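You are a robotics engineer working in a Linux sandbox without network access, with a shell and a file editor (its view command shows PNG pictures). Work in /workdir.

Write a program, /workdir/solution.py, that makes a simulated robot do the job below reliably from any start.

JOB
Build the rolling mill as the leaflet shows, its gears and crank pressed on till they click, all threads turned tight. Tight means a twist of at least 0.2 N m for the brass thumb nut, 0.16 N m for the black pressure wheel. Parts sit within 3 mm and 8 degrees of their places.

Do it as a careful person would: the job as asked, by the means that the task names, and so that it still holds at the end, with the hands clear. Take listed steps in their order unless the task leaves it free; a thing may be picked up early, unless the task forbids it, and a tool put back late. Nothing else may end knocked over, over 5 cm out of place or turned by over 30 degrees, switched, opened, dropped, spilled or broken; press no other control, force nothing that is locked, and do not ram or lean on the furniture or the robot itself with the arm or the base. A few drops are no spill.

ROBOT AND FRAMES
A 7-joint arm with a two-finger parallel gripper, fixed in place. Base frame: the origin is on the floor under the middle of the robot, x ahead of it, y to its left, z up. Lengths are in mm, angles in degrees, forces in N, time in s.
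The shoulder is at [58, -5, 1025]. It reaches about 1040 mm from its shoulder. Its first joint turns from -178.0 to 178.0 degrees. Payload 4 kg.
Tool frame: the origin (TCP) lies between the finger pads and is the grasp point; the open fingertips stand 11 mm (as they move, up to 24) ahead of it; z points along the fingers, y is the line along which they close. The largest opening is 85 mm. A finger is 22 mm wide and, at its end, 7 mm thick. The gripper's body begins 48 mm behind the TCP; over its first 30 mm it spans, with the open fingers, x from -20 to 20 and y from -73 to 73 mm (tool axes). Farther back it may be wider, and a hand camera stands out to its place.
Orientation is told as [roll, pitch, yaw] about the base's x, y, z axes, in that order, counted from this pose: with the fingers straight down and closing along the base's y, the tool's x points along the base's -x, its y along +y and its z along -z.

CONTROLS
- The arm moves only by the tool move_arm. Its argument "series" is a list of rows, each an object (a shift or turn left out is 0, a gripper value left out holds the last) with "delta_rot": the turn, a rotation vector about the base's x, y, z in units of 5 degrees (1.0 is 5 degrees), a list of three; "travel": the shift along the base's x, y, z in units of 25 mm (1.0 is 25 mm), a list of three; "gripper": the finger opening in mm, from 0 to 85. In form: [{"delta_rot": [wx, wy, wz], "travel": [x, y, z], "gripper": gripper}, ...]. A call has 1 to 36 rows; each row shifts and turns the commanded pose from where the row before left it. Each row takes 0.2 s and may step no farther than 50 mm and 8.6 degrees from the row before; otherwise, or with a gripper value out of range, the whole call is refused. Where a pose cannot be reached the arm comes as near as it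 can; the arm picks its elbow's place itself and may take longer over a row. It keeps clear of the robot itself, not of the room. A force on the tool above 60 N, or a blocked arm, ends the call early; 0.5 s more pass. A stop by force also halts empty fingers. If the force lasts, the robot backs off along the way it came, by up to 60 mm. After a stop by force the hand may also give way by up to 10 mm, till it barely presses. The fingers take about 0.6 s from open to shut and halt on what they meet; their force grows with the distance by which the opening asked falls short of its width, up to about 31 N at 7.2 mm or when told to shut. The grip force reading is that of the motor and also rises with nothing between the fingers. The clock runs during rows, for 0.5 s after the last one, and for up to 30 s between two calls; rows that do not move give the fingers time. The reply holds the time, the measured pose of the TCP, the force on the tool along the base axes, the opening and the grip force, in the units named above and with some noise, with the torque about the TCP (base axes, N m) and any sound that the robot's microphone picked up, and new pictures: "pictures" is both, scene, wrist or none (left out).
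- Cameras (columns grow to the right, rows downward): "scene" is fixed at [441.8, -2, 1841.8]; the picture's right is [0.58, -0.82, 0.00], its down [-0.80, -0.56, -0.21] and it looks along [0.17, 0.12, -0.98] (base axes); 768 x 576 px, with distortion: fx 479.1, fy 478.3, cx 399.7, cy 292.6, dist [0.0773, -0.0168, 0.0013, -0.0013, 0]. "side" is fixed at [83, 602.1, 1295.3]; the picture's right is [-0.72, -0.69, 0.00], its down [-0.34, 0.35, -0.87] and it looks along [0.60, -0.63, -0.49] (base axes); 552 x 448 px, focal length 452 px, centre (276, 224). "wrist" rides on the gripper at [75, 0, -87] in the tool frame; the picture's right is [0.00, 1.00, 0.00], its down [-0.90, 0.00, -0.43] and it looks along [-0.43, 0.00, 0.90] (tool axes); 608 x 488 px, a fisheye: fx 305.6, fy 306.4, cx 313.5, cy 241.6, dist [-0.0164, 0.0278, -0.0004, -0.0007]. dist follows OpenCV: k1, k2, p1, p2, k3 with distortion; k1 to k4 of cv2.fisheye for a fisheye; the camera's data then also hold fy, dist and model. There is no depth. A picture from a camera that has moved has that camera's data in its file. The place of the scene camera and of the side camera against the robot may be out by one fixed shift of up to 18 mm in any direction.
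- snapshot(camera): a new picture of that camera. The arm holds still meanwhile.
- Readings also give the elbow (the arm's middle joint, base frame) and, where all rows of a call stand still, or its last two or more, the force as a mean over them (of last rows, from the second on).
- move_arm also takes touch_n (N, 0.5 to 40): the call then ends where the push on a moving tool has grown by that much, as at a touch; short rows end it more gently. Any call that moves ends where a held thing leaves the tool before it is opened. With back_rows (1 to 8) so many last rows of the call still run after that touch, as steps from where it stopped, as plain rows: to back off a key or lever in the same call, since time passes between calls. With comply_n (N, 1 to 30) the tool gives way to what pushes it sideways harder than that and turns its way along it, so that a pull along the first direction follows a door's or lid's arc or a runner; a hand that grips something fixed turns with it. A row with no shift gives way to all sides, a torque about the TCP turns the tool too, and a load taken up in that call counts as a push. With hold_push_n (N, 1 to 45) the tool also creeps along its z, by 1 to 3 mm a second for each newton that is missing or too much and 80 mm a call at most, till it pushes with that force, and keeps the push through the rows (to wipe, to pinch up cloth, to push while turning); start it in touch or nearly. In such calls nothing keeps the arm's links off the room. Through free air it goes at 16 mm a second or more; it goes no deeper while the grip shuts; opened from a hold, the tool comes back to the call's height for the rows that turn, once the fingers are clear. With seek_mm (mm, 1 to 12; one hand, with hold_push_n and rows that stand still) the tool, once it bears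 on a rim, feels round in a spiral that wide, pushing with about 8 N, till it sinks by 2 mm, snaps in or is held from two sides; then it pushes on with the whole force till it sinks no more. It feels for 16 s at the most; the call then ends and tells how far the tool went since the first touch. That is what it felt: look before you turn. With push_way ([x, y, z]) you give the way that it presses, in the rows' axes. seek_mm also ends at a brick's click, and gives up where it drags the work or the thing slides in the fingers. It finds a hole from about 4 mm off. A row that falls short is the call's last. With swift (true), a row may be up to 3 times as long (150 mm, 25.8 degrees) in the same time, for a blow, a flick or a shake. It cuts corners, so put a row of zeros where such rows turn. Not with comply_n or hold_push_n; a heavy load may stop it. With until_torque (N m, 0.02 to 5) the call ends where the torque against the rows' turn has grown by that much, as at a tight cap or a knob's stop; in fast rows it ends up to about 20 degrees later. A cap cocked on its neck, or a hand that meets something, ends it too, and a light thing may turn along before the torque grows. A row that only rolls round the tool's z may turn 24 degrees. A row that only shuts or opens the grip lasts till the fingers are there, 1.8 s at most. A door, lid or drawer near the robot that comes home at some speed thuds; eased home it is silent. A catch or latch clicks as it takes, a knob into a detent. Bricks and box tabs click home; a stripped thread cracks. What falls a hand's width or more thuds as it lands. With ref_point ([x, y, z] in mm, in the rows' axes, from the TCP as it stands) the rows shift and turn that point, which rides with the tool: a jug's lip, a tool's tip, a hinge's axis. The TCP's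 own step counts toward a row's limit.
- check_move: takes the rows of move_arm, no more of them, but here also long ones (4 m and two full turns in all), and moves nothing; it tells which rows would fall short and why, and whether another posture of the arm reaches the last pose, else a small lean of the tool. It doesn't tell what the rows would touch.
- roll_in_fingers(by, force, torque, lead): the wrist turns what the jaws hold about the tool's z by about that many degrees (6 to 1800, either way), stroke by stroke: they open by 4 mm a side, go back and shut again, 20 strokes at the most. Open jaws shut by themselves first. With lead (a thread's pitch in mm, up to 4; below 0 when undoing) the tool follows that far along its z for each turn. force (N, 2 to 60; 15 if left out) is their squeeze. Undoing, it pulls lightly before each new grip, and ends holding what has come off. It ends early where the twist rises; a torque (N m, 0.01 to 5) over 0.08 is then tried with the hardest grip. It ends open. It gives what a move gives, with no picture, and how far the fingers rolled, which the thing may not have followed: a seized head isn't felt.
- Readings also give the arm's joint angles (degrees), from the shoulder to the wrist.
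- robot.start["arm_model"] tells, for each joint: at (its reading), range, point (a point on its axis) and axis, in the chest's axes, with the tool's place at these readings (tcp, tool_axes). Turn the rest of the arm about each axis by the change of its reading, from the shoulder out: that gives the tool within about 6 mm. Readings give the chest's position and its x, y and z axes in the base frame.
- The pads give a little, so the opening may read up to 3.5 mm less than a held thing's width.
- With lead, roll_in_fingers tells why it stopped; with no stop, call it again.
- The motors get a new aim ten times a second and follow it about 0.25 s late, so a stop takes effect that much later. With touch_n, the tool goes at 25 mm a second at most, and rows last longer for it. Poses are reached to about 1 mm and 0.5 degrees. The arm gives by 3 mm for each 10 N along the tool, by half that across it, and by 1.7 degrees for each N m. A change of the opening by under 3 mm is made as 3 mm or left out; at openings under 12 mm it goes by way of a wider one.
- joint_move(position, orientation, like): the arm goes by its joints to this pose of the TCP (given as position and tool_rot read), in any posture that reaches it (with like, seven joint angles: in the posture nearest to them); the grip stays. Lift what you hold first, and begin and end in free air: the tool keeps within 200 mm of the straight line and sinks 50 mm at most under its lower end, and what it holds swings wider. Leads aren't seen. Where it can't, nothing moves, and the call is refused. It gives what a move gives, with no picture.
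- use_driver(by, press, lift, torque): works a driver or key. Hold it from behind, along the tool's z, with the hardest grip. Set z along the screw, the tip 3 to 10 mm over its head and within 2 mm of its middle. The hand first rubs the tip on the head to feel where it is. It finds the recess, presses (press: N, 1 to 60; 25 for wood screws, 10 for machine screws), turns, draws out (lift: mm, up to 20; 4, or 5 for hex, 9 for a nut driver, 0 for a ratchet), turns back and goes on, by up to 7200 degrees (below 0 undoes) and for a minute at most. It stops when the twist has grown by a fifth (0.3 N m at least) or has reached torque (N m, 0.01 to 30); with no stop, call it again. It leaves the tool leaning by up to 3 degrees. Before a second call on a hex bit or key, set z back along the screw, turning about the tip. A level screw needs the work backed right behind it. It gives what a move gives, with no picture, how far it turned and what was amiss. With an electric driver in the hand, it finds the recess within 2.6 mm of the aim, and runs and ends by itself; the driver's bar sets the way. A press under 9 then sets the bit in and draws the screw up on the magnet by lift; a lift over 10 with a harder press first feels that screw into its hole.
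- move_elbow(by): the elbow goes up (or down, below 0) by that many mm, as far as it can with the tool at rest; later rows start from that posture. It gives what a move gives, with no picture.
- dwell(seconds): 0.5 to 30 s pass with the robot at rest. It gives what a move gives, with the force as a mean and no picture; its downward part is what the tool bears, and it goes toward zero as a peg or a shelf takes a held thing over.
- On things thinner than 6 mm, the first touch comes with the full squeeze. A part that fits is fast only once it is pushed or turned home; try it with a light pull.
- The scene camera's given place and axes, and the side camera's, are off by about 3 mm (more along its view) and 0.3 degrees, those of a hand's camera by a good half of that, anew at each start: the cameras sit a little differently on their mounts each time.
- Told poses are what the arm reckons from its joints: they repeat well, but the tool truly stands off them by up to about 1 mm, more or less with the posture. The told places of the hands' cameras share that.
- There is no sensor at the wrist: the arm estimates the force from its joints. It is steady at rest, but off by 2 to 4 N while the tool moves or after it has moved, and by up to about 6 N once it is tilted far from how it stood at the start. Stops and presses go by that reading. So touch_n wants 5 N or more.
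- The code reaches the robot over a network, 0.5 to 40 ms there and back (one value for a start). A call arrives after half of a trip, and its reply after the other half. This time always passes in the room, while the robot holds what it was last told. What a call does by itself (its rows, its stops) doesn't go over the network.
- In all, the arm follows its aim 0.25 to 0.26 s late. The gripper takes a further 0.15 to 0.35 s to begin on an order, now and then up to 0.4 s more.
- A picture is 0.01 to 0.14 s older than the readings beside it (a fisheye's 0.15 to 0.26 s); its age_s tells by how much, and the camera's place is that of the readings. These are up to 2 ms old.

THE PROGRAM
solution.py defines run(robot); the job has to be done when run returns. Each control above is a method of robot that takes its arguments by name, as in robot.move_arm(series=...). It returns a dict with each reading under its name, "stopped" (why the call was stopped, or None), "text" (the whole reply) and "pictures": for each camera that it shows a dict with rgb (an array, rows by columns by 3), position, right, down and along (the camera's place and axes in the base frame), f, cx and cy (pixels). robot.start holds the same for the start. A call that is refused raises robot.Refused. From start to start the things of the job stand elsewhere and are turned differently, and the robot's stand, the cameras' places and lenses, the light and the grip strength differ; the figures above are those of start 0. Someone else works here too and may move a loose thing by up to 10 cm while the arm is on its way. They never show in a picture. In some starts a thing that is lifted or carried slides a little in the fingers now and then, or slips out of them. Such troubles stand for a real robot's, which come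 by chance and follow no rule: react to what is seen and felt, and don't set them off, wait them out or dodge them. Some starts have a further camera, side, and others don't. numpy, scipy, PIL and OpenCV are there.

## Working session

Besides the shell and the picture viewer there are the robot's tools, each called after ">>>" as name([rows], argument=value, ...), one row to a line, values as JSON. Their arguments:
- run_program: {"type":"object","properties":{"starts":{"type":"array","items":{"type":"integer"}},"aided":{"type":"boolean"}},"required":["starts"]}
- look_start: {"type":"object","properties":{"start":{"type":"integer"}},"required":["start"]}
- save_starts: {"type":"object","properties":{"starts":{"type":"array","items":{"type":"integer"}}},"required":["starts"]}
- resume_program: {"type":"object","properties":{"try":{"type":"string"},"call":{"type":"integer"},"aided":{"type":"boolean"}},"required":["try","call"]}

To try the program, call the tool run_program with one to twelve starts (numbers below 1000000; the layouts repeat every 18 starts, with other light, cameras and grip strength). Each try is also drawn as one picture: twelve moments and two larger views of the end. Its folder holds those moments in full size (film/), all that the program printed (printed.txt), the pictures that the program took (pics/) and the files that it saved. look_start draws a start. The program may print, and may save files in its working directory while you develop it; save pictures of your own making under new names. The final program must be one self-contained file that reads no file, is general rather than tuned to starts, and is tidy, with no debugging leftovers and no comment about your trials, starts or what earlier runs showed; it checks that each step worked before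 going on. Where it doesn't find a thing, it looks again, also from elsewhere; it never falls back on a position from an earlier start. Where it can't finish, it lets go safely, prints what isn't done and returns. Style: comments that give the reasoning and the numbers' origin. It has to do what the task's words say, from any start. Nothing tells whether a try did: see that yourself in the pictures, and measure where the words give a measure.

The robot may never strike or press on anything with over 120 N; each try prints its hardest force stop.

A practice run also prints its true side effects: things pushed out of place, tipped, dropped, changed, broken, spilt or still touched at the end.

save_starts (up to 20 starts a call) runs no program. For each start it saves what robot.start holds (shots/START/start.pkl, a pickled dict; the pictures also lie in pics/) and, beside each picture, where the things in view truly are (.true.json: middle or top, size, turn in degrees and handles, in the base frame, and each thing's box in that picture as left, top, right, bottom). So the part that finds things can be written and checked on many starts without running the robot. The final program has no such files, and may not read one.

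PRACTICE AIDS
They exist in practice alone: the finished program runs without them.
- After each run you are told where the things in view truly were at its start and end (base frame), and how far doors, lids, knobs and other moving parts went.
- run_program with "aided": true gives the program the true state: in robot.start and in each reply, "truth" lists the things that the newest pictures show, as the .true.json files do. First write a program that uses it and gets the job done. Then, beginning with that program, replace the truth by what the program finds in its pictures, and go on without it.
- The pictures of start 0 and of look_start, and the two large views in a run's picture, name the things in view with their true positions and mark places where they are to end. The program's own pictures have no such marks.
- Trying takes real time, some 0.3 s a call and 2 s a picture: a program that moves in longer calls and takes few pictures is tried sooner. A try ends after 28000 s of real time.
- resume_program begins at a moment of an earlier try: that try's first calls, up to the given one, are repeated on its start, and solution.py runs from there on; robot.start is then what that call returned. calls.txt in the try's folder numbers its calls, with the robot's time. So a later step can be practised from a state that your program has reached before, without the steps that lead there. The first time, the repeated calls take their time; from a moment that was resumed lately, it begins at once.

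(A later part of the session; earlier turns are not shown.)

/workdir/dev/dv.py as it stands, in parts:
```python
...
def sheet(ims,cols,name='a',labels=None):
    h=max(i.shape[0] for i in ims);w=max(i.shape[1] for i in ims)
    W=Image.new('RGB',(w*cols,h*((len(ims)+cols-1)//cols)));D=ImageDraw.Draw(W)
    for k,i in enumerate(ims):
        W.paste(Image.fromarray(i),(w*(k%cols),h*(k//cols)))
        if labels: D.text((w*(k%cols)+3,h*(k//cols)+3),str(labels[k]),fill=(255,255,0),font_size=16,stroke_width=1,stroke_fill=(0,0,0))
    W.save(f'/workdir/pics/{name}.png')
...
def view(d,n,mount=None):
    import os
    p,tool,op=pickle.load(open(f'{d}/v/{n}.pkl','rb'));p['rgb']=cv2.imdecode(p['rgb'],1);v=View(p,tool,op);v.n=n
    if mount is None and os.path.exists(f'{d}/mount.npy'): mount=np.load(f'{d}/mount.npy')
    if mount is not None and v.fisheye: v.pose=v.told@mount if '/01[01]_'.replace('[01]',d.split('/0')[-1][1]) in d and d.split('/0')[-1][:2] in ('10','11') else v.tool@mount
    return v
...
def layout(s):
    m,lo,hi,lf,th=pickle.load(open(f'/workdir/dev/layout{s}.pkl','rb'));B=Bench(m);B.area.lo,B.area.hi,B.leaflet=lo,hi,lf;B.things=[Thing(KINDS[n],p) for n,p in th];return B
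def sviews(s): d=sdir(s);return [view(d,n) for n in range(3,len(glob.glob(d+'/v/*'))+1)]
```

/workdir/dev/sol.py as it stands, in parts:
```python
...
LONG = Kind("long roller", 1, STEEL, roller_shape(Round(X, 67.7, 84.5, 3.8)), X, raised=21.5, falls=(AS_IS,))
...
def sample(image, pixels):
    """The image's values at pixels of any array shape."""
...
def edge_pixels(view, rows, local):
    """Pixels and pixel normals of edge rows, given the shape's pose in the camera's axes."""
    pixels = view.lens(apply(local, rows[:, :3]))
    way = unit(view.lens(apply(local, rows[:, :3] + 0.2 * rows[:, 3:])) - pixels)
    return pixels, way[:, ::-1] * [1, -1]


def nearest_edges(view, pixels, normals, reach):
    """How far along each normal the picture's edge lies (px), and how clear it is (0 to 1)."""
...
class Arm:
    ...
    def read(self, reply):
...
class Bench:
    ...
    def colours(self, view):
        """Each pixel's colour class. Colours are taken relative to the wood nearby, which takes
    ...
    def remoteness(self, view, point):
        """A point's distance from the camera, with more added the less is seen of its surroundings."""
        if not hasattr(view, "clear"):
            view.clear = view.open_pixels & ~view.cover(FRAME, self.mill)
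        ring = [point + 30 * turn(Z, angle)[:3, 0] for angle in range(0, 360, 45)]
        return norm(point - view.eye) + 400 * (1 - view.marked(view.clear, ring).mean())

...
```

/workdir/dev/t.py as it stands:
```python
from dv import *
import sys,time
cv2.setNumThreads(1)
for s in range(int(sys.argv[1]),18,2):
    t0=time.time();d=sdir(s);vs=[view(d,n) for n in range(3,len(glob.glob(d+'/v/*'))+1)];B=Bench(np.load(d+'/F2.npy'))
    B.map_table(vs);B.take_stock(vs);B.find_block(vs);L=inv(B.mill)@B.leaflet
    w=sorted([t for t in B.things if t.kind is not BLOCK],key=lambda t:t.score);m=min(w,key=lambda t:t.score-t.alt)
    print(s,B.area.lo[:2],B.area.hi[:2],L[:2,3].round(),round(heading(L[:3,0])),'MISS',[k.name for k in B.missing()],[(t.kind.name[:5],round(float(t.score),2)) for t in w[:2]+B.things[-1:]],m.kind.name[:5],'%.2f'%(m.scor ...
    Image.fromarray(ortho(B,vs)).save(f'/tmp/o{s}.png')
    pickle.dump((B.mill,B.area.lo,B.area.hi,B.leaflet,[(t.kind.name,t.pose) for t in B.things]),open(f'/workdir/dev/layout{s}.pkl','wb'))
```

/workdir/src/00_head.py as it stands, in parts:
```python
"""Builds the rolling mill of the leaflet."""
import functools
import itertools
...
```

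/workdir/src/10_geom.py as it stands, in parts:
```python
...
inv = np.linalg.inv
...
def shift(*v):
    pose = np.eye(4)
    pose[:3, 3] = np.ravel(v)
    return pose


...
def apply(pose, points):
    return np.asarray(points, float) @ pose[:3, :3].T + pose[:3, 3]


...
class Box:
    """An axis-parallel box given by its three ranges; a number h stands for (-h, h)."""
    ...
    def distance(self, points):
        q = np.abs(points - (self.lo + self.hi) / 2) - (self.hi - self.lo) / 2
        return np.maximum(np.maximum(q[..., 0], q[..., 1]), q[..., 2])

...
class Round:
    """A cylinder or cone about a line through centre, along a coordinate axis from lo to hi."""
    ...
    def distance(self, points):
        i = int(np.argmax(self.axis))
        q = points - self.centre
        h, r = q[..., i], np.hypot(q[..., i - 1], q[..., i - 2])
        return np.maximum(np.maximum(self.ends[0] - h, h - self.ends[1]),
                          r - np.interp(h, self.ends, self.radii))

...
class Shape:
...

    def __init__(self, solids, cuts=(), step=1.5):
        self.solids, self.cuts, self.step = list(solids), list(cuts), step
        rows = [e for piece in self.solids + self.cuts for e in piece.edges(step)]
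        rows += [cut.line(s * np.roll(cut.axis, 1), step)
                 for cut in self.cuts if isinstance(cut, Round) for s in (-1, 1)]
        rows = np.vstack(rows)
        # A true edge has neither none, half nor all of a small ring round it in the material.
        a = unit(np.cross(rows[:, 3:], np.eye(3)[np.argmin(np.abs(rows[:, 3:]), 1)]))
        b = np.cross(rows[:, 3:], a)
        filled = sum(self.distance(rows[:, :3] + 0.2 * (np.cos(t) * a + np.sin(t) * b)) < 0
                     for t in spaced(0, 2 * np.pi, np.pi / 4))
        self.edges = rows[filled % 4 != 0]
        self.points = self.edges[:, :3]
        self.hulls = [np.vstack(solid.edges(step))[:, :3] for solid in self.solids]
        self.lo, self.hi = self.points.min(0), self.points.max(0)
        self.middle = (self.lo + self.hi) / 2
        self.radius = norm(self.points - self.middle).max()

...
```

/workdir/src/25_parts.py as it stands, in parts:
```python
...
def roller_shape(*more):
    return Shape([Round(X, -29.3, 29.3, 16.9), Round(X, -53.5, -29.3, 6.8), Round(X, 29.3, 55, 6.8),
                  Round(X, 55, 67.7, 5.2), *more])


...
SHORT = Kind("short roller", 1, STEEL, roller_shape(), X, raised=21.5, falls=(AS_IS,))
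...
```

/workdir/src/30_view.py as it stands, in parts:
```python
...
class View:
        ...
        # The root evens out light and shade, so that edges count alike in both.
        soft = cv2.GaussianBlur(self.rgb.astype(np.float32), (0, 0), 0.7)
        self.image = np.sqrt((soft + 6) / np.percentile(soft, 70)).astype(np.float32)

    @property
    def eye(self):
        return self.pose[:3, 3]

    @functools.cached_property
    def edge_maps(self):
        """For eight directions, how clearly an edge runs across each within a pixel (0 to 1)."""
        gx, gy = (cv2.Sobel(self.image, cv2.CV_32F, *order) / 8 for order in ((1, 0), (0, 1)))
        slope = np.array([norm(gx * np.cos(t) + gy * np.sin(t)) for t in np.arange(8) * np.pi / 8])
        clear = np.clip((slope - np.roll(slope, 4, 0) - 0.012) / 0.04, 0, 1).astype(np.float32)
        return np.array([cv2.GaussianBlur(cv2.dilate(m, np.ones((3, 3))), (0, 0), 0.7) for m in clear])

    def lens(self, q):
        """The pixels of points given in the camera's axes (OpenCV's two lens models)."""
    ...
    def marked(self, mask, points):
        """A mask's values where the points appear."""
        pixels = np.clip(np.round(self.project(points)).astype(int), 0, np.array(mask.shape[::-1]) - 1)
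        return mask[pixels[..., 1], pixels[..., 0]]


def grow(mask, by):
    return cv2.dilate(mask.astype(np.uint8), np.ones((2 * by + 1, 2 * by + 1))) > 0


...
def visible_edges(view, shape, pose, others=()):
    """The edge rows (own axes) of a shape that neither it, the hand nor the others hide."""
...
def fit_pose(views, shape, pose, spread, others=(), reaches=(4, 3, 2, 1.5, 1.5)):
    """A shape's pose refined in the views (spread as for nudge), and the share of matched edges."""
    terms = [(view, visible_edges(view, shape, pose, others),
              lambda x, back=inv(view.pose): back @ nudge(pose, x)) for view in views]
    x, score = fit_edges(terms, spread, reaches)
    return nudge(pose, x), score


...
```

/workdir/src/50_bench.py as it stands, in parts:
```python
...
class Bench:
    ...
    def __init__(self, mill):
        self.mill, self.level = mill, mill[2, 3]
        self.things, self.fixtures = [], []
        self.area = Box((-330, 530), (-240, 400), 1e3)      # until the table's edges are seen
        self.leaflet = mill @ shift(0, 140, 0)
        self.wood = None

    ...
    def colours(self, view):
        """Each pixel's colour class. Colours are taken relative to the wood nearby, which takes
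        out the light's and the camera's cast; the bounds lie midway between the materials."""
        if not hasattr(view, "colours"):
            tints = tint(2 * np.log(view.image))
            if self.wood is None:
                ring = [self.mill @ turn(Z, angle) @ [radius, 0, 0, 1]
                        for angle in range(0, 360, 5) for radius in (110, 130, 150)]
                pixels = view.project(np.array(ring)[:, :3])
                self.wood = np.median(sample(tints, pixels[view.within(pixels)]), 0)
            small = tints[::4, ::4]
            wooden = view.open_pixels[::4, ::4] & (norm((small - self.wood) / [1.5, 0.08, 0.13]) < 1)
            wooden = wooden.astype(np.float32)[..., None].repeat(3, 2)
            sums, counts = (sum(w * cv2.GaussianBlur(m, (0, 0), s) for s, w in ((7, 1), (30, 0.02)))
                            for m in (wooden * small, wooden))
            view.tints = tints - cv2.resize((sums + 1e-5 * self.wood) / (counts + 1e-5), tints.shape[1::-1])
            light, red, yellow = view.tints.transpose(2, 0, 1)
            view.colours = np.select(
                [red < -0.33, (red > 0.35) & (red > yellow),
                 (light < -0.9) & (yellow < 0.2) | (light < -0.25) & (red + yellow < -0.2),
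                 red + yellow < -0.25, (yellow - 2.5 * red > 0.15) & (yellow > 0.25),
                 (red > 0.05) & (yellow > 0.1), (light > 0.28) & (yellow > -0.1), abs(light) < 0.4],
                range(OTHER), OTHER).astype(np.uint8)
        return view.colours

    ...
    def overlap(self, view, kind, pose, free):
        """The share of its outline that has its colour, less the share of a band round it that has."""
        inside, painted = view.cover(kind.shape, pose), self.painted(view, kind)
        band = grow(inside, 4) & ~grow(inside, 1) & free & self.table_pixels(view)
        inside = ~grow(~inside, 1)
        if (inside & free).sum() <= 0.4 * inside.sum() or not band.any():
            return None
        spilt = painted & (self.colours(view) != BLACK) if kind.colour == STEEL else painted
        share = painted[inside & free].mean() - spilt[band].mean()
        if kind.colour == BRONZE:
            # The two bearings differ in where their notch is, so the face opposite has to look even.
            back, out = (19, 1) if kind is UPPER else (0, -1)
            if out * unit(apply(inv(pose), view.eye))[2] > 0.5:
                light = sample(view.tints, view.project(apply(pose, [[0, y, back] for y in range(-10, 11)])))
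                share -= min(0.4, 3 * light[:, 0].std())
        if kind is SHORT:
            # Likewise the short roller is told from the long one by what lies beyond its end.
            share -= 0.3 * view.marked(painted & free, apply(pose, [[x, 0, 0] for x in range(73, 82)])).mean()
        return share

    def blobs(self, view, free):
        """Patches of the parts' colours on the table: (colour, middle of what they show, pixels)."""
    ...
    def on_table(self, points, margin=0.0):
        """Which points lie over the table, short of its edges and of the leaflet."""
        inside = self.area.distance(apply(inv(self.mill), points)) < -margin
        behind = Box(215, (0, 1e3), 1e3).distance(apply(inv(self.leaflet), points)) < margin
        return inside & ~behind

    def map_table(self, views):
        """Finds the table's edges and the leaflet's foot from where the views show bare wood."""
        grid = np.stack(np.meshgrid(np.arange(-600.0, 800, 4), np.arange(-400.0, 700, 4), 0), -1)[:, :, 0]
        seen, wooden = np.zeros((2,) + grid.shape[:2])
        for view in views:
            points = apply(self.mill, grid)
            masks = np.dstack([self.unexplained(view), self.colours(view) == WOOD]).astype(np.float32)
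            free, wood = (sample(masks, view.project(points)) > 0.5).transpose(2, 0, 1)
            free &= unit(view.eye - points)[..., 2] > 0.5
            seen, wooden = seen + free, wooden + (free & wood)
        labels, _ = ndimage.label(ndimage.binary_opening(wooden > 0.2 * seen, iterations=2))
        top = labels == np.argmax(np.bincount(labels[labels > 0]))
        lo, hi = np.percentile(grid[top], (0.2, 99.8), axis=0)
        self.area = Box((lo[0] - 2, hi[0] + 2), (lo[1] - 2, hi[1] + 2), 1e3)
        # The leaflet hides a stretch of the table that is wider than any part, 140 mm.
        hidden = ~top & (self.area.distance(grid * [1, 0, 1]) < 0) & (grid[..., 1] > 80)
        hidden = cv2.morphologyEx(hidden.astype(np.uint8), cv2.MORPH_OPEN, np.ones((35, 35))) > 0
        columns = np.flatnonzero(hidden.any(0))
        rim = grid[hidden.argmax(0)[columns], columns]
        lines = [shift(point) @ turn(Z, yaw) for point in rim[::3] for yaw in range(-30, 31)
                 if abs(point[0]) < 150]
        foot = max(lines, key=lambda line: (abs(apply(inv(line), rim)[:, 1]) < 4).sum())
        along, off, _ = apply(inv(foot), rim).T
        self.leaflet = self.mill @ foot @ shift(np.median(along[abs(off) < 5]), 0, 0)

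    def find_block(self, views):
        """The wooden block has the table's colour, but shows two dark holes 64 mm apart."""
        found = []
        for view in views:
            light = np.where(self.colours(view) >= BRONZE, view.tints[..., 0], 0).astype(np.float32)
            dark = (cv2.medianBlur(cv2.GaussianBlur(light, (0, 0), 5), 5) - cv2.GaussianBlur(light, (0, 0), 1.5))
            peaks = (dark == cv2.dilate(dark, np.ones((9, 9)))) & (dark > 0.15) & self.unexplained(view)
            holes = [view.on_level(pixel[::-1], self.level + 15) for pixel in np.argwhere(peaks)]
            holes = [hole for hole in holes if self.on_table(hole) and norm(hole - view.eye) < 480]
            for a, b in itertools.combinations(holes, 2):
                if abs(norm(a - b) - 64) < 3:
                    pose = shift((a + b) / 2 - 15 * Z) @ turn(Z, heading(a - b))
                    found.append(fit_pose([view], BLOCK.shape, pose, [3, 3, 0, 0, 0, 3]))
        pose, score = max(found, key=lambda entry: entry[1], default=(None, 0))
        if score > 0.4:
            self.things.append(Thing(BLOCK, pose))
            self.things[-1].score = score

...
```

View /workdir/pics/a.png

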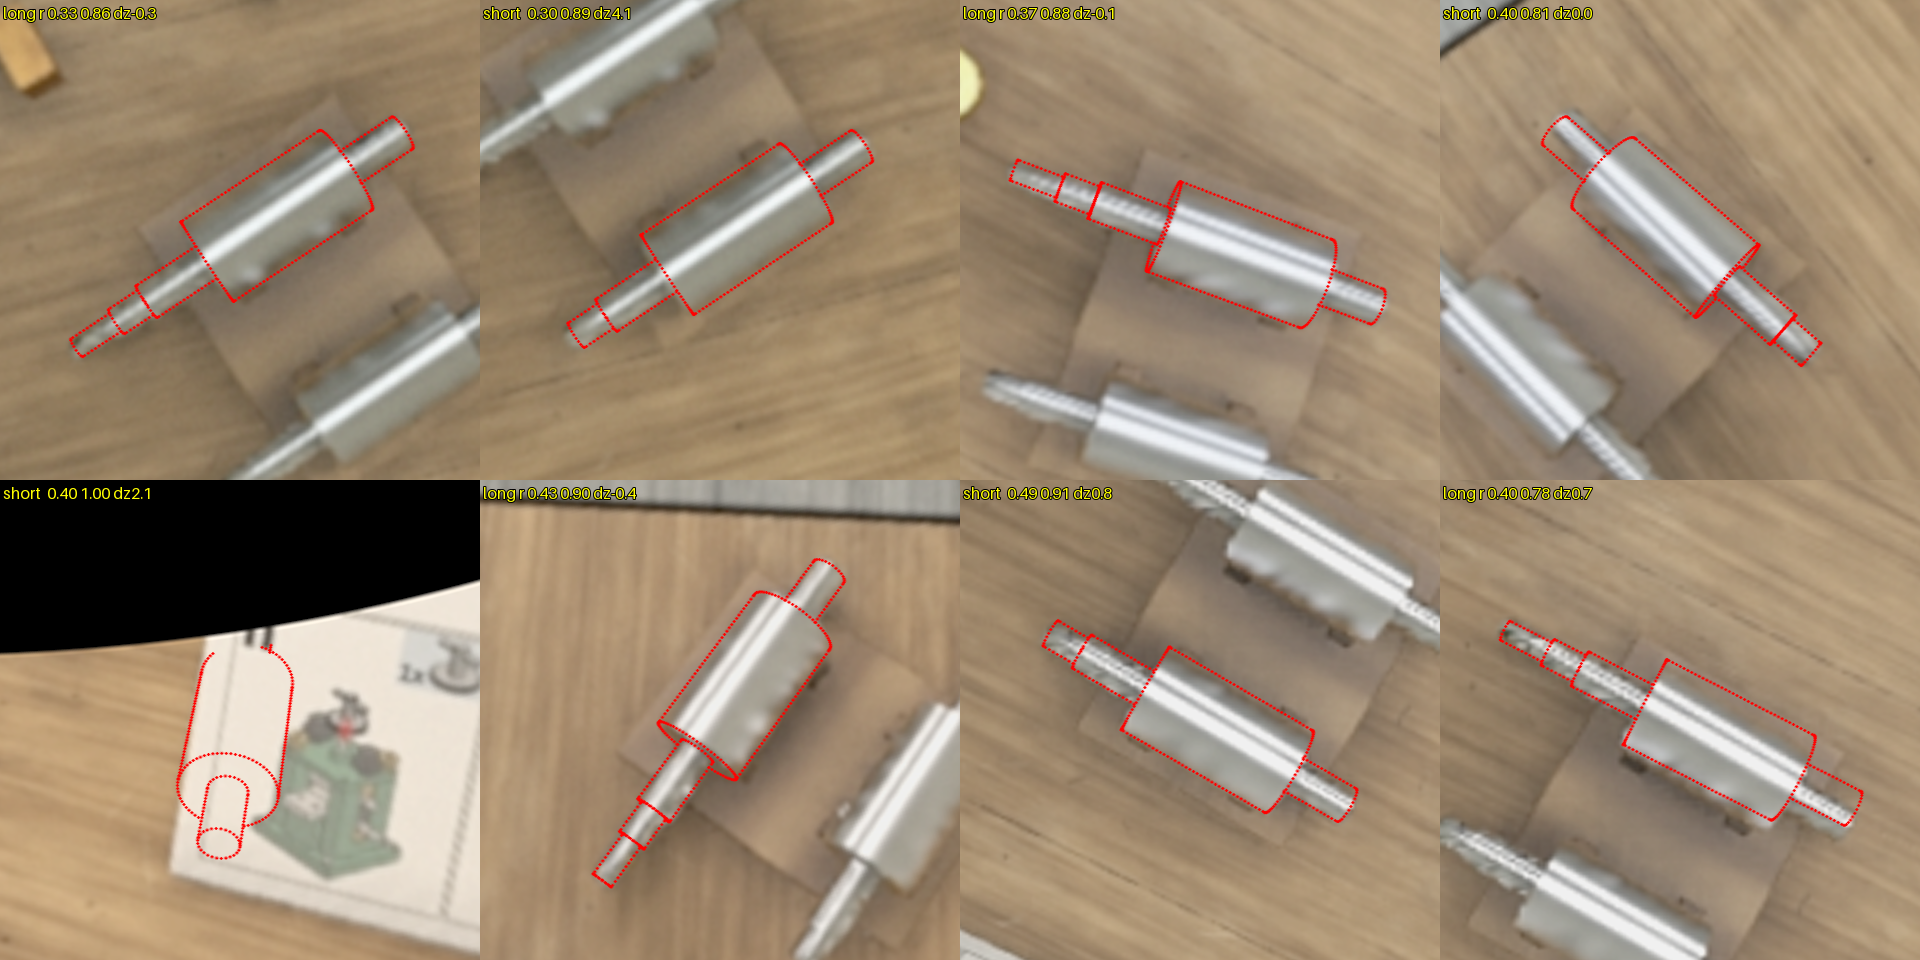

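```bash
cd /workdir; python - <<'E'
p='src/30_view.py';s=open(p).read()
s=s.replace('''    @functools.cached_property
    def edge_maps(self):''','''    def suited(self, shape):
        """For polished steel, whose highlights outshine its edges: the view with brightness damped."""
        if not shape.polished:
            return self
        if self.dull is None:
            grey = self.image.mean(2, keepdims=True)
            self.dull = copy.copy(self)
            self.dull.image = 1.5 * (self.image - grey) / np.maximum(grey, 0.6) + 0.2 * grey
            vars(self.dull).pop("edge_maps", None)
        self.dull.pose = self.pose
        return self.dull

    @functools.cached_property
    def edge_maps(self):''')
s=s.replace('''.astype(np.float32)

    @property
    def eye''','''.astype(np.float32)
        self.dull = None

    @property
    def eye''')
s=s.replace("terms = [(view, visible_edges(view, shape, pose, others),","terms = [(view.suited(shape), visible_edges(view, shape, pose, others),")
s=s.replace('''    found = []
    for pose in poses:
        rows = shape.seen''','''    view, found = view.suited(shape), []
    for pose in poses:
        rows = shape.seen''')
open(p,'w').write(s)
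p='src/10_geom.py';s=open(p).read()
s=s.replace('''    def __init__(self, solids, cuts=(), step=1.5):
        self.solids, self.cuts, self.step = list(solids), list(cuts), step''','''    def __init__(self, solids, cuts=(), step=1.5, polished=False):
        self.solids, self.cuts, self.step, self.polished = list(solids), list(cuts), step, polished''')
open(p,'w').write(s)
p='src/25_parts.py';s=open(p).read()
s=s.replace("Round(X, 55, 67.7, 5.2), *more])","Round(X, 55, 67.7, 5.2), *more], polished=True)")
open(p,'w').write(s)
p='src/00_head.py';s=open(p).read();s=s.replace('import functools','import copy\nimport functools');open(p,'w').write(s)
p='src/50_bench.py';s=open(p).read()
s=s.replace('''        along, off, _ = apply(inv(foot), rim).T
        self.leaflet = self.mill @ foot @ shift(np.median(along[abs(off) < 5]), 0, 0)''','''        along, off, _ = apply(inv(foot), grid[~top & (self.area.distance(grid) < 0)]).T
        along = along[abs(off - 12) < 6]
        middle = max(range(-200, 200, 4), key=lambda x: (abs(along - x) < 210).sum())
        self.leaflet = self.mill @ foot @ shift(middle, 0, 0)''')
s=s.replace("behind = Box(215, (0, 1e3), 1e3)","behind = Box(225, (0, 1e3), 1e3)")
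open(p,'w').write(s)
E
cd dev; ./build.sh; export OMP_NUM_THREADS=1; (python t.py 0 > /tmp/a0 & python t.py 1 > /tmp/a1; wait); sort -n /tmp/a0 /tmp/a1 | sed 's/\[-3.*MISS//'; python -c "
from dv import *
sheet([np.array(Image.open(f'/tmp/o{s}.png')) for s in range(9)],3,labels=range(9));sheet([np.array(Image.open(f'/tmp/o{s}.png')) for s in range(9,18)],3,'b',labels=range(9,18))"
```

```text
0  ['long roller', 'short roller'] [('black', 1.45), ('press', 1.5), ('woode', 0.92)] upper 0.16 22s
1  [] [('short', 1.16), ('long ', 1.18), ('woode', 0.96)] short 0.06 18s
2  [] [('short', 1.18), ('long ', 1.21), ('woode', 0.97)] short 0.03 20s
3  ['long roller', 'short roller'] [('brass', 1.38), ('space', 1.44), ('woode', 0.94)] upper 0.06 17s
4  ['long roller', 'short roller'] [('press', 1.37), ('crank', 1.48), ('woode', 0.91)] upper 0.15 16s
5  ['long roller', 'short roller'] [('lower', 1.34), ('press', 1.34), ('woode', 0.93)] upper 0.03 20s
6  [] [('long ', 1.16), ('short', 1.23), ('woode', 0.95)] short 0.06 18s
7  [] [('short', 1.15), ('long ', 1.16), ('woode', 0.93)] short 0.06 19s
8  ['long roller', 'short roller'] [('space', 1.39), ('crank', 1.4), ('woode', 0.95)] upper 0.09 17s
9  ['short roller'] [('long ', 1.17), ('press', 1.36), ('woode', 0.89)] upper 0.05 18s
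10  ['short roller'] [('long ', 1.16), ('brass', 1.49), ('woode', 0.93)] upper 0.15 18s
11  [] [('long ', 1.18), ('short', 1.2), ('woode', 0.94)] short 0.08 19s
12  ['long roller', 'short roller'] [('brass', 1.56), ('space', 1.57), ('woode', 0.95)] upper 0.05 20s
13  ['short roller'] [('long ', 1.18), ('press', 1.45), ('woode', 0.97)] upper 0.16 22s
14  [] [('long ', 1.17), ('short', 1.24), ('woode', 0.93)] short 0.07 24s
15  [] [('long ', 1.19), ('short', 1.21), ('woode', 0.94)] short 0.07 16s
16  [] [('long ', 1.16), ('short', 1.24), ('woode', 0.96)] short 0.06 21s
17  [] [('short', 1.15), ('long ', 1.2), ('woode', 0.94)] short 0.05 21s
```

```bash
cd /workdir/dev; cat > t2.py <<'E'
from dv import *
for s in (7,14):
    B=layout(s);vs=sviews(s);B.colours(vs[0])
    for t in B.things:
      if t.kind in (LONG,):
        w=sorted(vs,key=lambda v:B.remoteness(v,t.middle));v=w[0];rows=visible_edges(v,t.shape,t.pose);px,nn=edge_pixels(v,rows,inv(v.pose)@t.pose)
        m,wt=nearest_edges(v.suited(t.shape),px,nn,1.5)
        for name,sel in (('body+',(abs(rows[:,0])<25)&(rows[:,1]>0)),('body-',(abs(rows[:,0])<25)&(rows[:,1]<0)),('j+',(abs(rows[:,0]+42)<9)&(rows[:,1]>0)),('j-',(abs(rows[:,0]+42)<9)&(rows[:,1]<0))):
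            print(name,m[sel].mean().round(2),m[sel].std().round(2),wt[sel].mean().round(2));P=sample(v.rgb.astype(np.float32),px[sel,None]+np.arange(-5,6)[:,None]*nn[sel,None]).mean(0);print(P.T.round())
E
python t2.py
```

```text
body+ -0.61 0.65 0.92
[[138. 137. 132. 124. 116. 107.  99.  94.  93.  97. 102.]
 [139. 136. 129. 119. 105.  93.  83.  78.  78.  82.  87.]
 [134. 132. 125. 112.  95.  79.  67.  62.  64.  69.  74.]]
body- 1.42 1.7 0.02
[[129. 128. 126. 124. 120. 115. 112. 111. 113. 114. 115.]
 [107. 108. 106. 104. 101.  96.  93.  95. 100. 105. 111.]
 [ 87.  89.  88.  87.  83.  78.  74.  78.  86.  95. 106.]]
j+ 0.16 0.15 0.93
[[193. 155. 122. 118. 118. 111. 109. 115. 122. 125. 127.]
 [196. 159. 125. 118. 115. 102.  94.  96. 101. 103. 105.]
 [199. 158. 121. 111. 105.  88.  75.  74.  78.  79.  81.]]
j- 1.67 1.77 0.0
[[133. 130. 129. 129. 129. 125. 115. 106. 121. 162. 186.]
 [110. 108. 107. 107. 107. 105.  97.  94. 117. 163. 190.]
 [ 87.  86.  85.  85.  86.  84.  80.  82. 112. 165. 195.]]
body+ -0.01 1.64 0.61
[[133. 124. 115. 110. 106.  96.  82.  74.  75.  82.  90.]
 [133. 121. 108.  98.  92.  81.  69.  62.  65.  72.  79.]
 [133. 120. 103.  88.  77.  67.  57.  55.  59.  66.  73.]]
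body- -0.07 1.42 0.11
[[134. 138. 139. 137. 134. 127. 116. 106. 100.  95.  98.]
 [111. 117. 120. 118. 114. 107.  98.  91.  89.  90.  97.]
 [ 95. 103. 107. 106. 101.  92.  83.  78.  80.  85.  97.]]
j+ -0.5 0.91 0.83
[[137. 134. 141. 139. 126. 111. 106. 106. 106. 110. 113.]
 [140. 135. 140. 135. 117.  97.  91.  90.  91.  94.  96.]
 [142. 136. 139. 130. 108.  85.  76.  76.  77.  79.  80.]]
j- 0.86 1.57 0.67
[[134. 132. 128. 125. 121. 112. 105. 113. 145. 190. 211.]
 [113. 112. 110. 108. 105. 100.  98. 111. 146. 192. 215.]
 [ 99.  98.  96.  96.  94.  92.  94. 113. 152. 200. 222.]]
```

```bash
cd /workdir; python - <<'E'
p='src/30_view.py';s=open(p).read()
a=s.index('    def suited');b=s.index('    @functools.cached_property\n    def edge_maps');s=s[:a]+s[b:]
s=s.replace("        self.dull = None\n","").replace("view.suited(shape), visible","view, visible").replace("view, found = view.suited(shape), []","found = []")
open(p,'w').write(s)
p='src/10_geom.py';s=open(p).read()
s=s.replace(", polished=False","").replace("self.step, self.polished = list(solids), list(cuts), step, polished","self.step = list(solids), list(cuts), step")
open(p,'w').write(s)
p='src/25_parts.py';s=open(p).read();s=s.replace(", polished=True","");open(p,'w').write(s)
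p='src/00_head.py';s=open(p).read();s=s.replace('import copy\n','');open(p,'w').write(s)
p='src/50_bench.py';s=open(p).read()
s=s.replace('''        return share

    def blobs''','''        # The polished rollers mirror the wood along their flanks, which costs them edges and colour.
        return share + 0.2 * (kind in (LONG, SHORT))

    def blobs''')
s=s.replace("share -= min(0.4, 3 * light[:, 0].std())","share -= np.clip(4 * (light[:, 0].std() - 0.03), 0, 0.4)")
s=s.replace("share -= 0.3 * view.marked(painted & free,","share -= 0.3 * view.marked(grow(painted, 1) & free,")
open(p,'w').write(s)
E
cd dev; ./build.sh; export OMP_NUM_THREADS=1; (python t.py 0 > /tmp/a0 & python t.py 1 > /tmp/a1; wait); sort -n /tmp/a0 /tmp/a1 | sed 's/\[-3.*MISS//'; python -c "
from dv import *
sheet([np.array(Image.open(f'/tmp/o{s}.png')) for s in range(9)],3,labels=range(9));sheet([np.array(Image.open(f'/tmp/o{s}.png')) for s in range(9,18)],3,'b',labels=range(9,18))"
```

```text
0  [] [('short', 1.37), ('black', 1.45), ('woode', 0.92)] short 0.05 7s
1  [] [('press', 1.48), ('long ', 1.52), ('woode', 0.96)] long  0.07 5s
2  [] [('short', 1.52), ('black', 1.53), ('woode', 0.97)] short 0.06 6s
3  [] [('short', 1.23), ('long ', 1.23), ('woode', 0.94)] short 0.08 16s
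4  [] [('press', 1.37), ('short', 1.44), ('woode', 0.91)] upper 0.19 7s
5  [] [('lower', 1.34), ('press', 1.34), ('woode', 0.93)] short 0.05 8s
6  [] [('lower', 1.41), ('upper', 1.44), ('woode', 0.95)] short 0.07 6s
7  [] [('short', 1.36), ('long ', 1.37), ('woode', 0.93)] short 0.07 6s
8  [] [('space', 1.39), ('crank', 1.4), ('woode', 0.95)] short 0.06 6s
9  [] [('press', 1.36), ('short', 1.4), ('woode', 0.89)] short 0.05 7s
10  [] [('short', 1.39), ('brass', 1.49), ('woode', 0.93)] short 0.05 6s
11  [] [('press', 1.4), ('short', 1.46), ('woode', 0.94)] short 0.07 7s
12  [] [('short', 1.53), ('long ', 1.54), ('woode', 0.95)] short 0.08 6s
13  [] [('press', 1.45), ('long ', 1.5), ('woode', 0.97)] short 0.15 7s
14  [] [('press', 1.39), ('black', 1.49), ('woode', 0.93)] short 0.08 8s
15  [] [('crank', 1.4), ('press', 1.43), ('woode', 0.94)] short 0.08 6s
16  [] [('long ', 1.36), ('black', 1.5), ('woode', 0.96)] upper 0.18 8s
17  [] [('long ', 1.43), ('short', 1.49), ('woode', 0.94)] short 0.09 8s
```

View /workdir/pics/a.png

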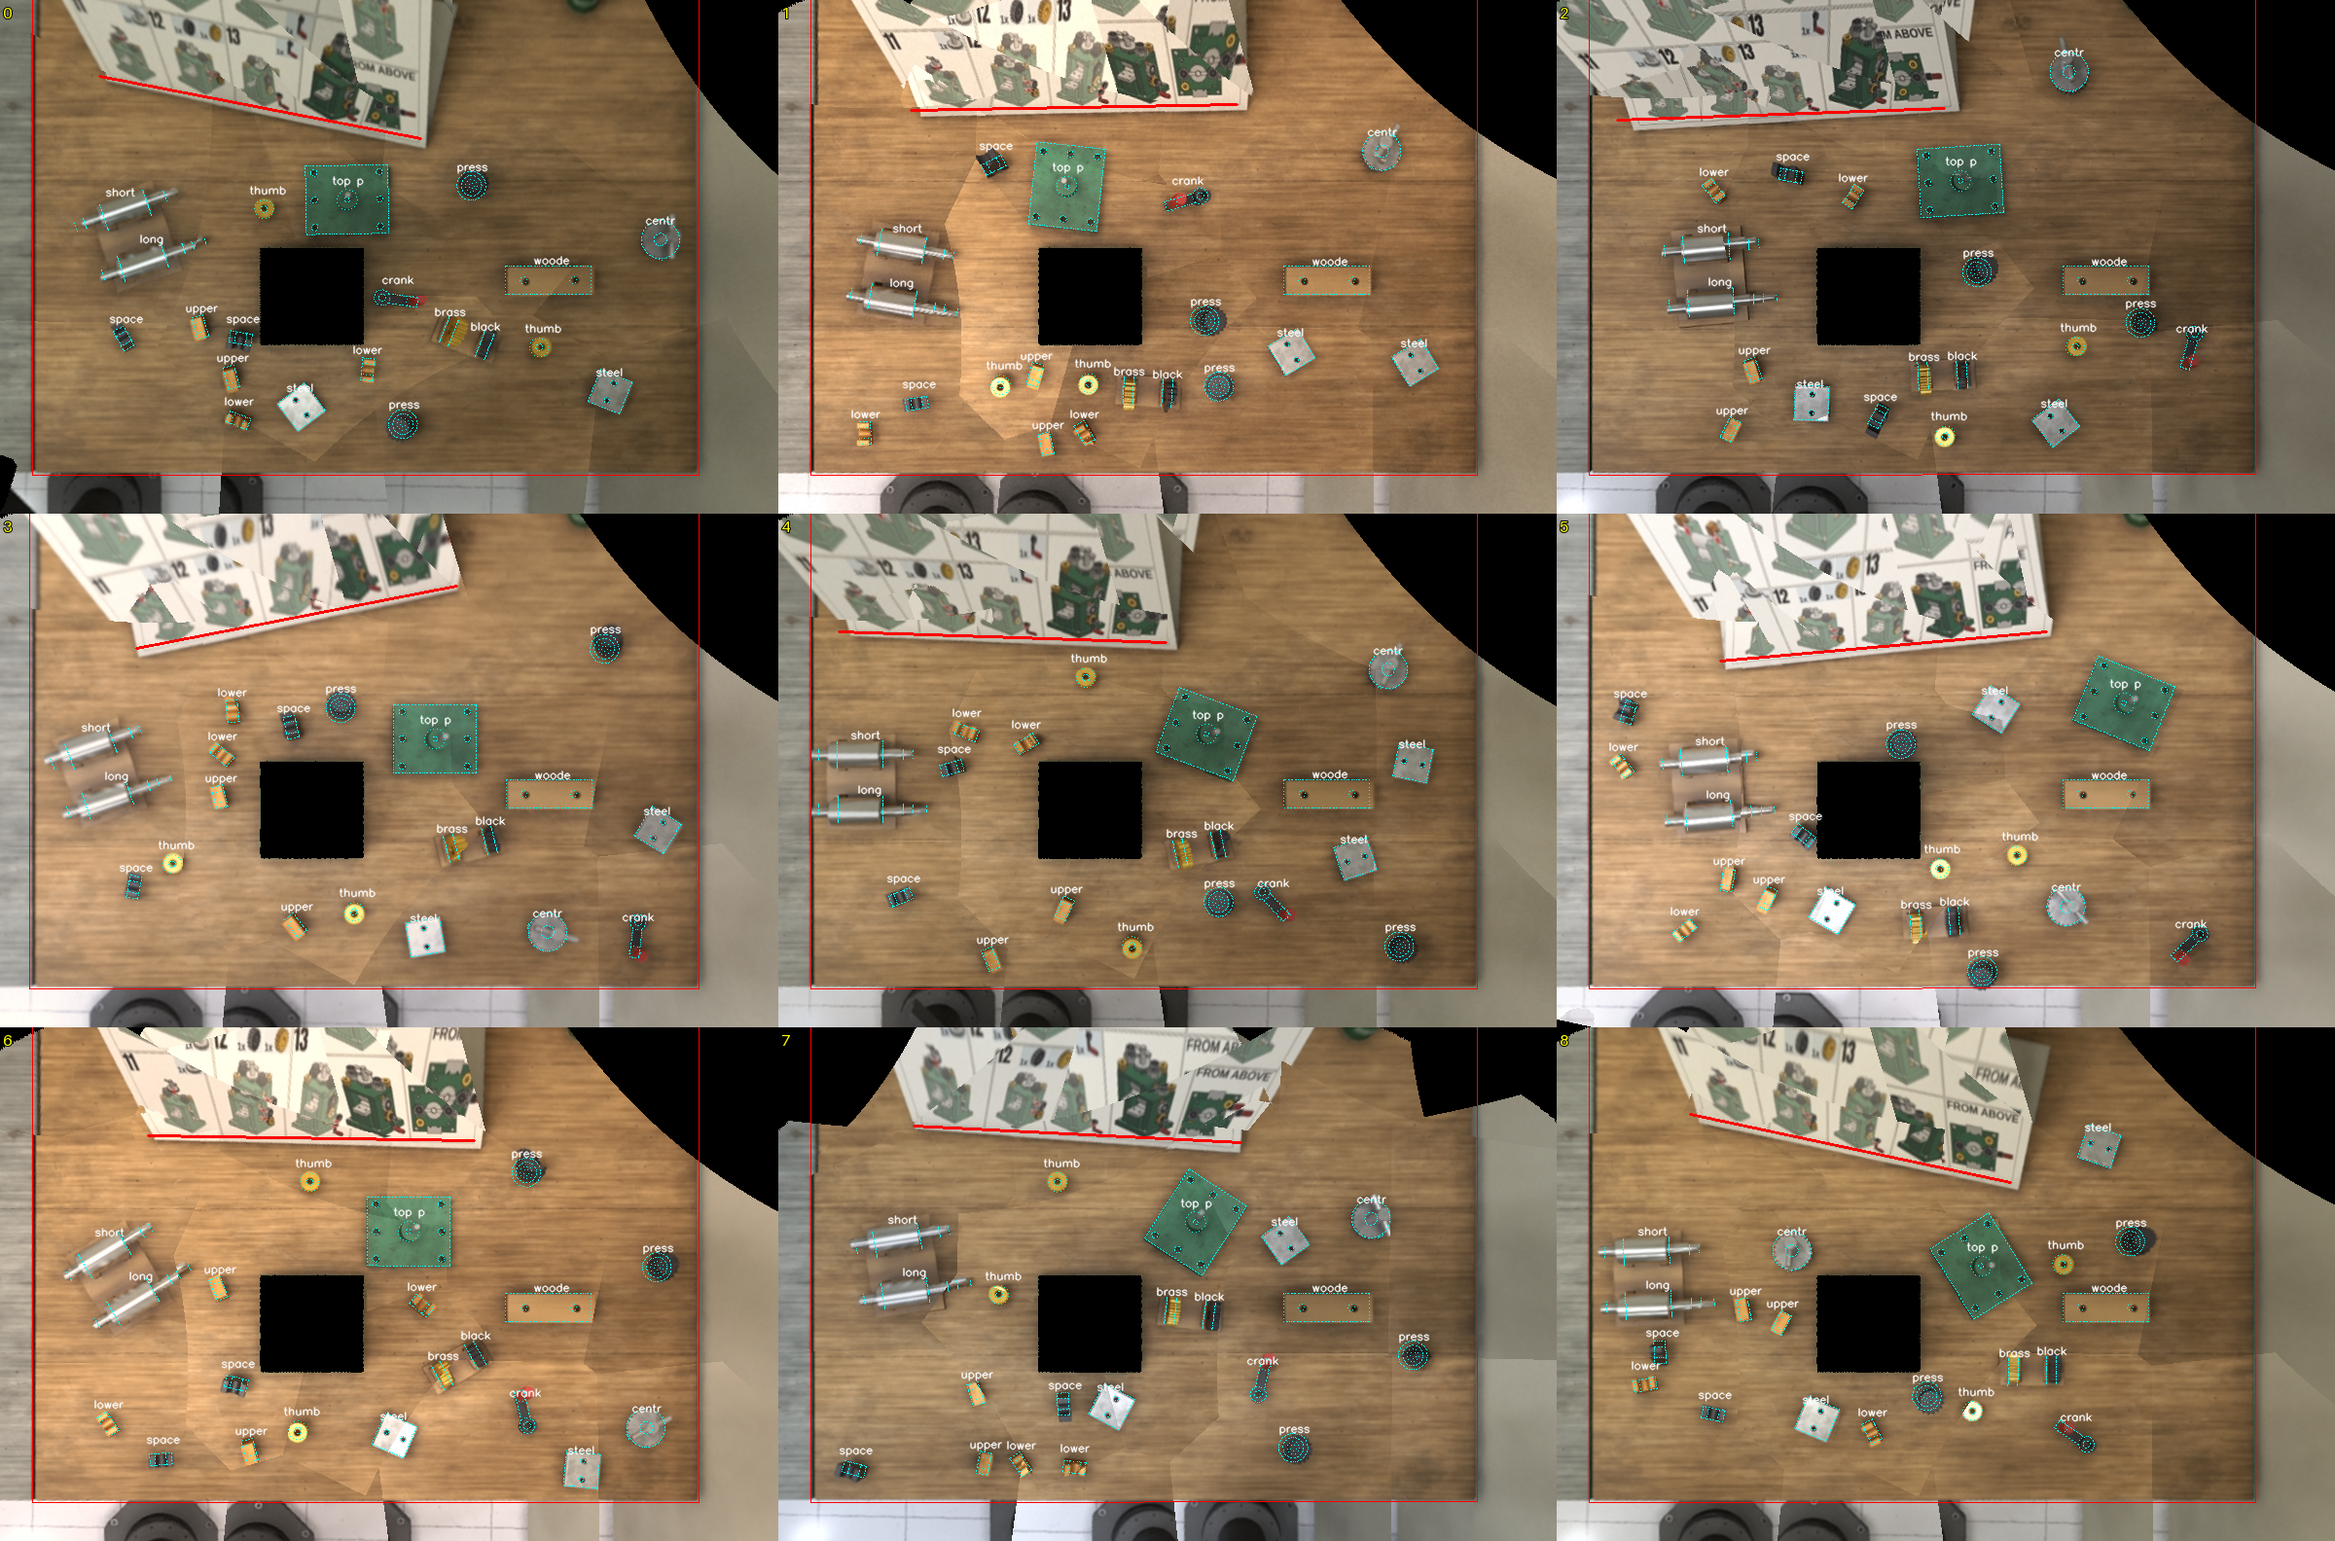

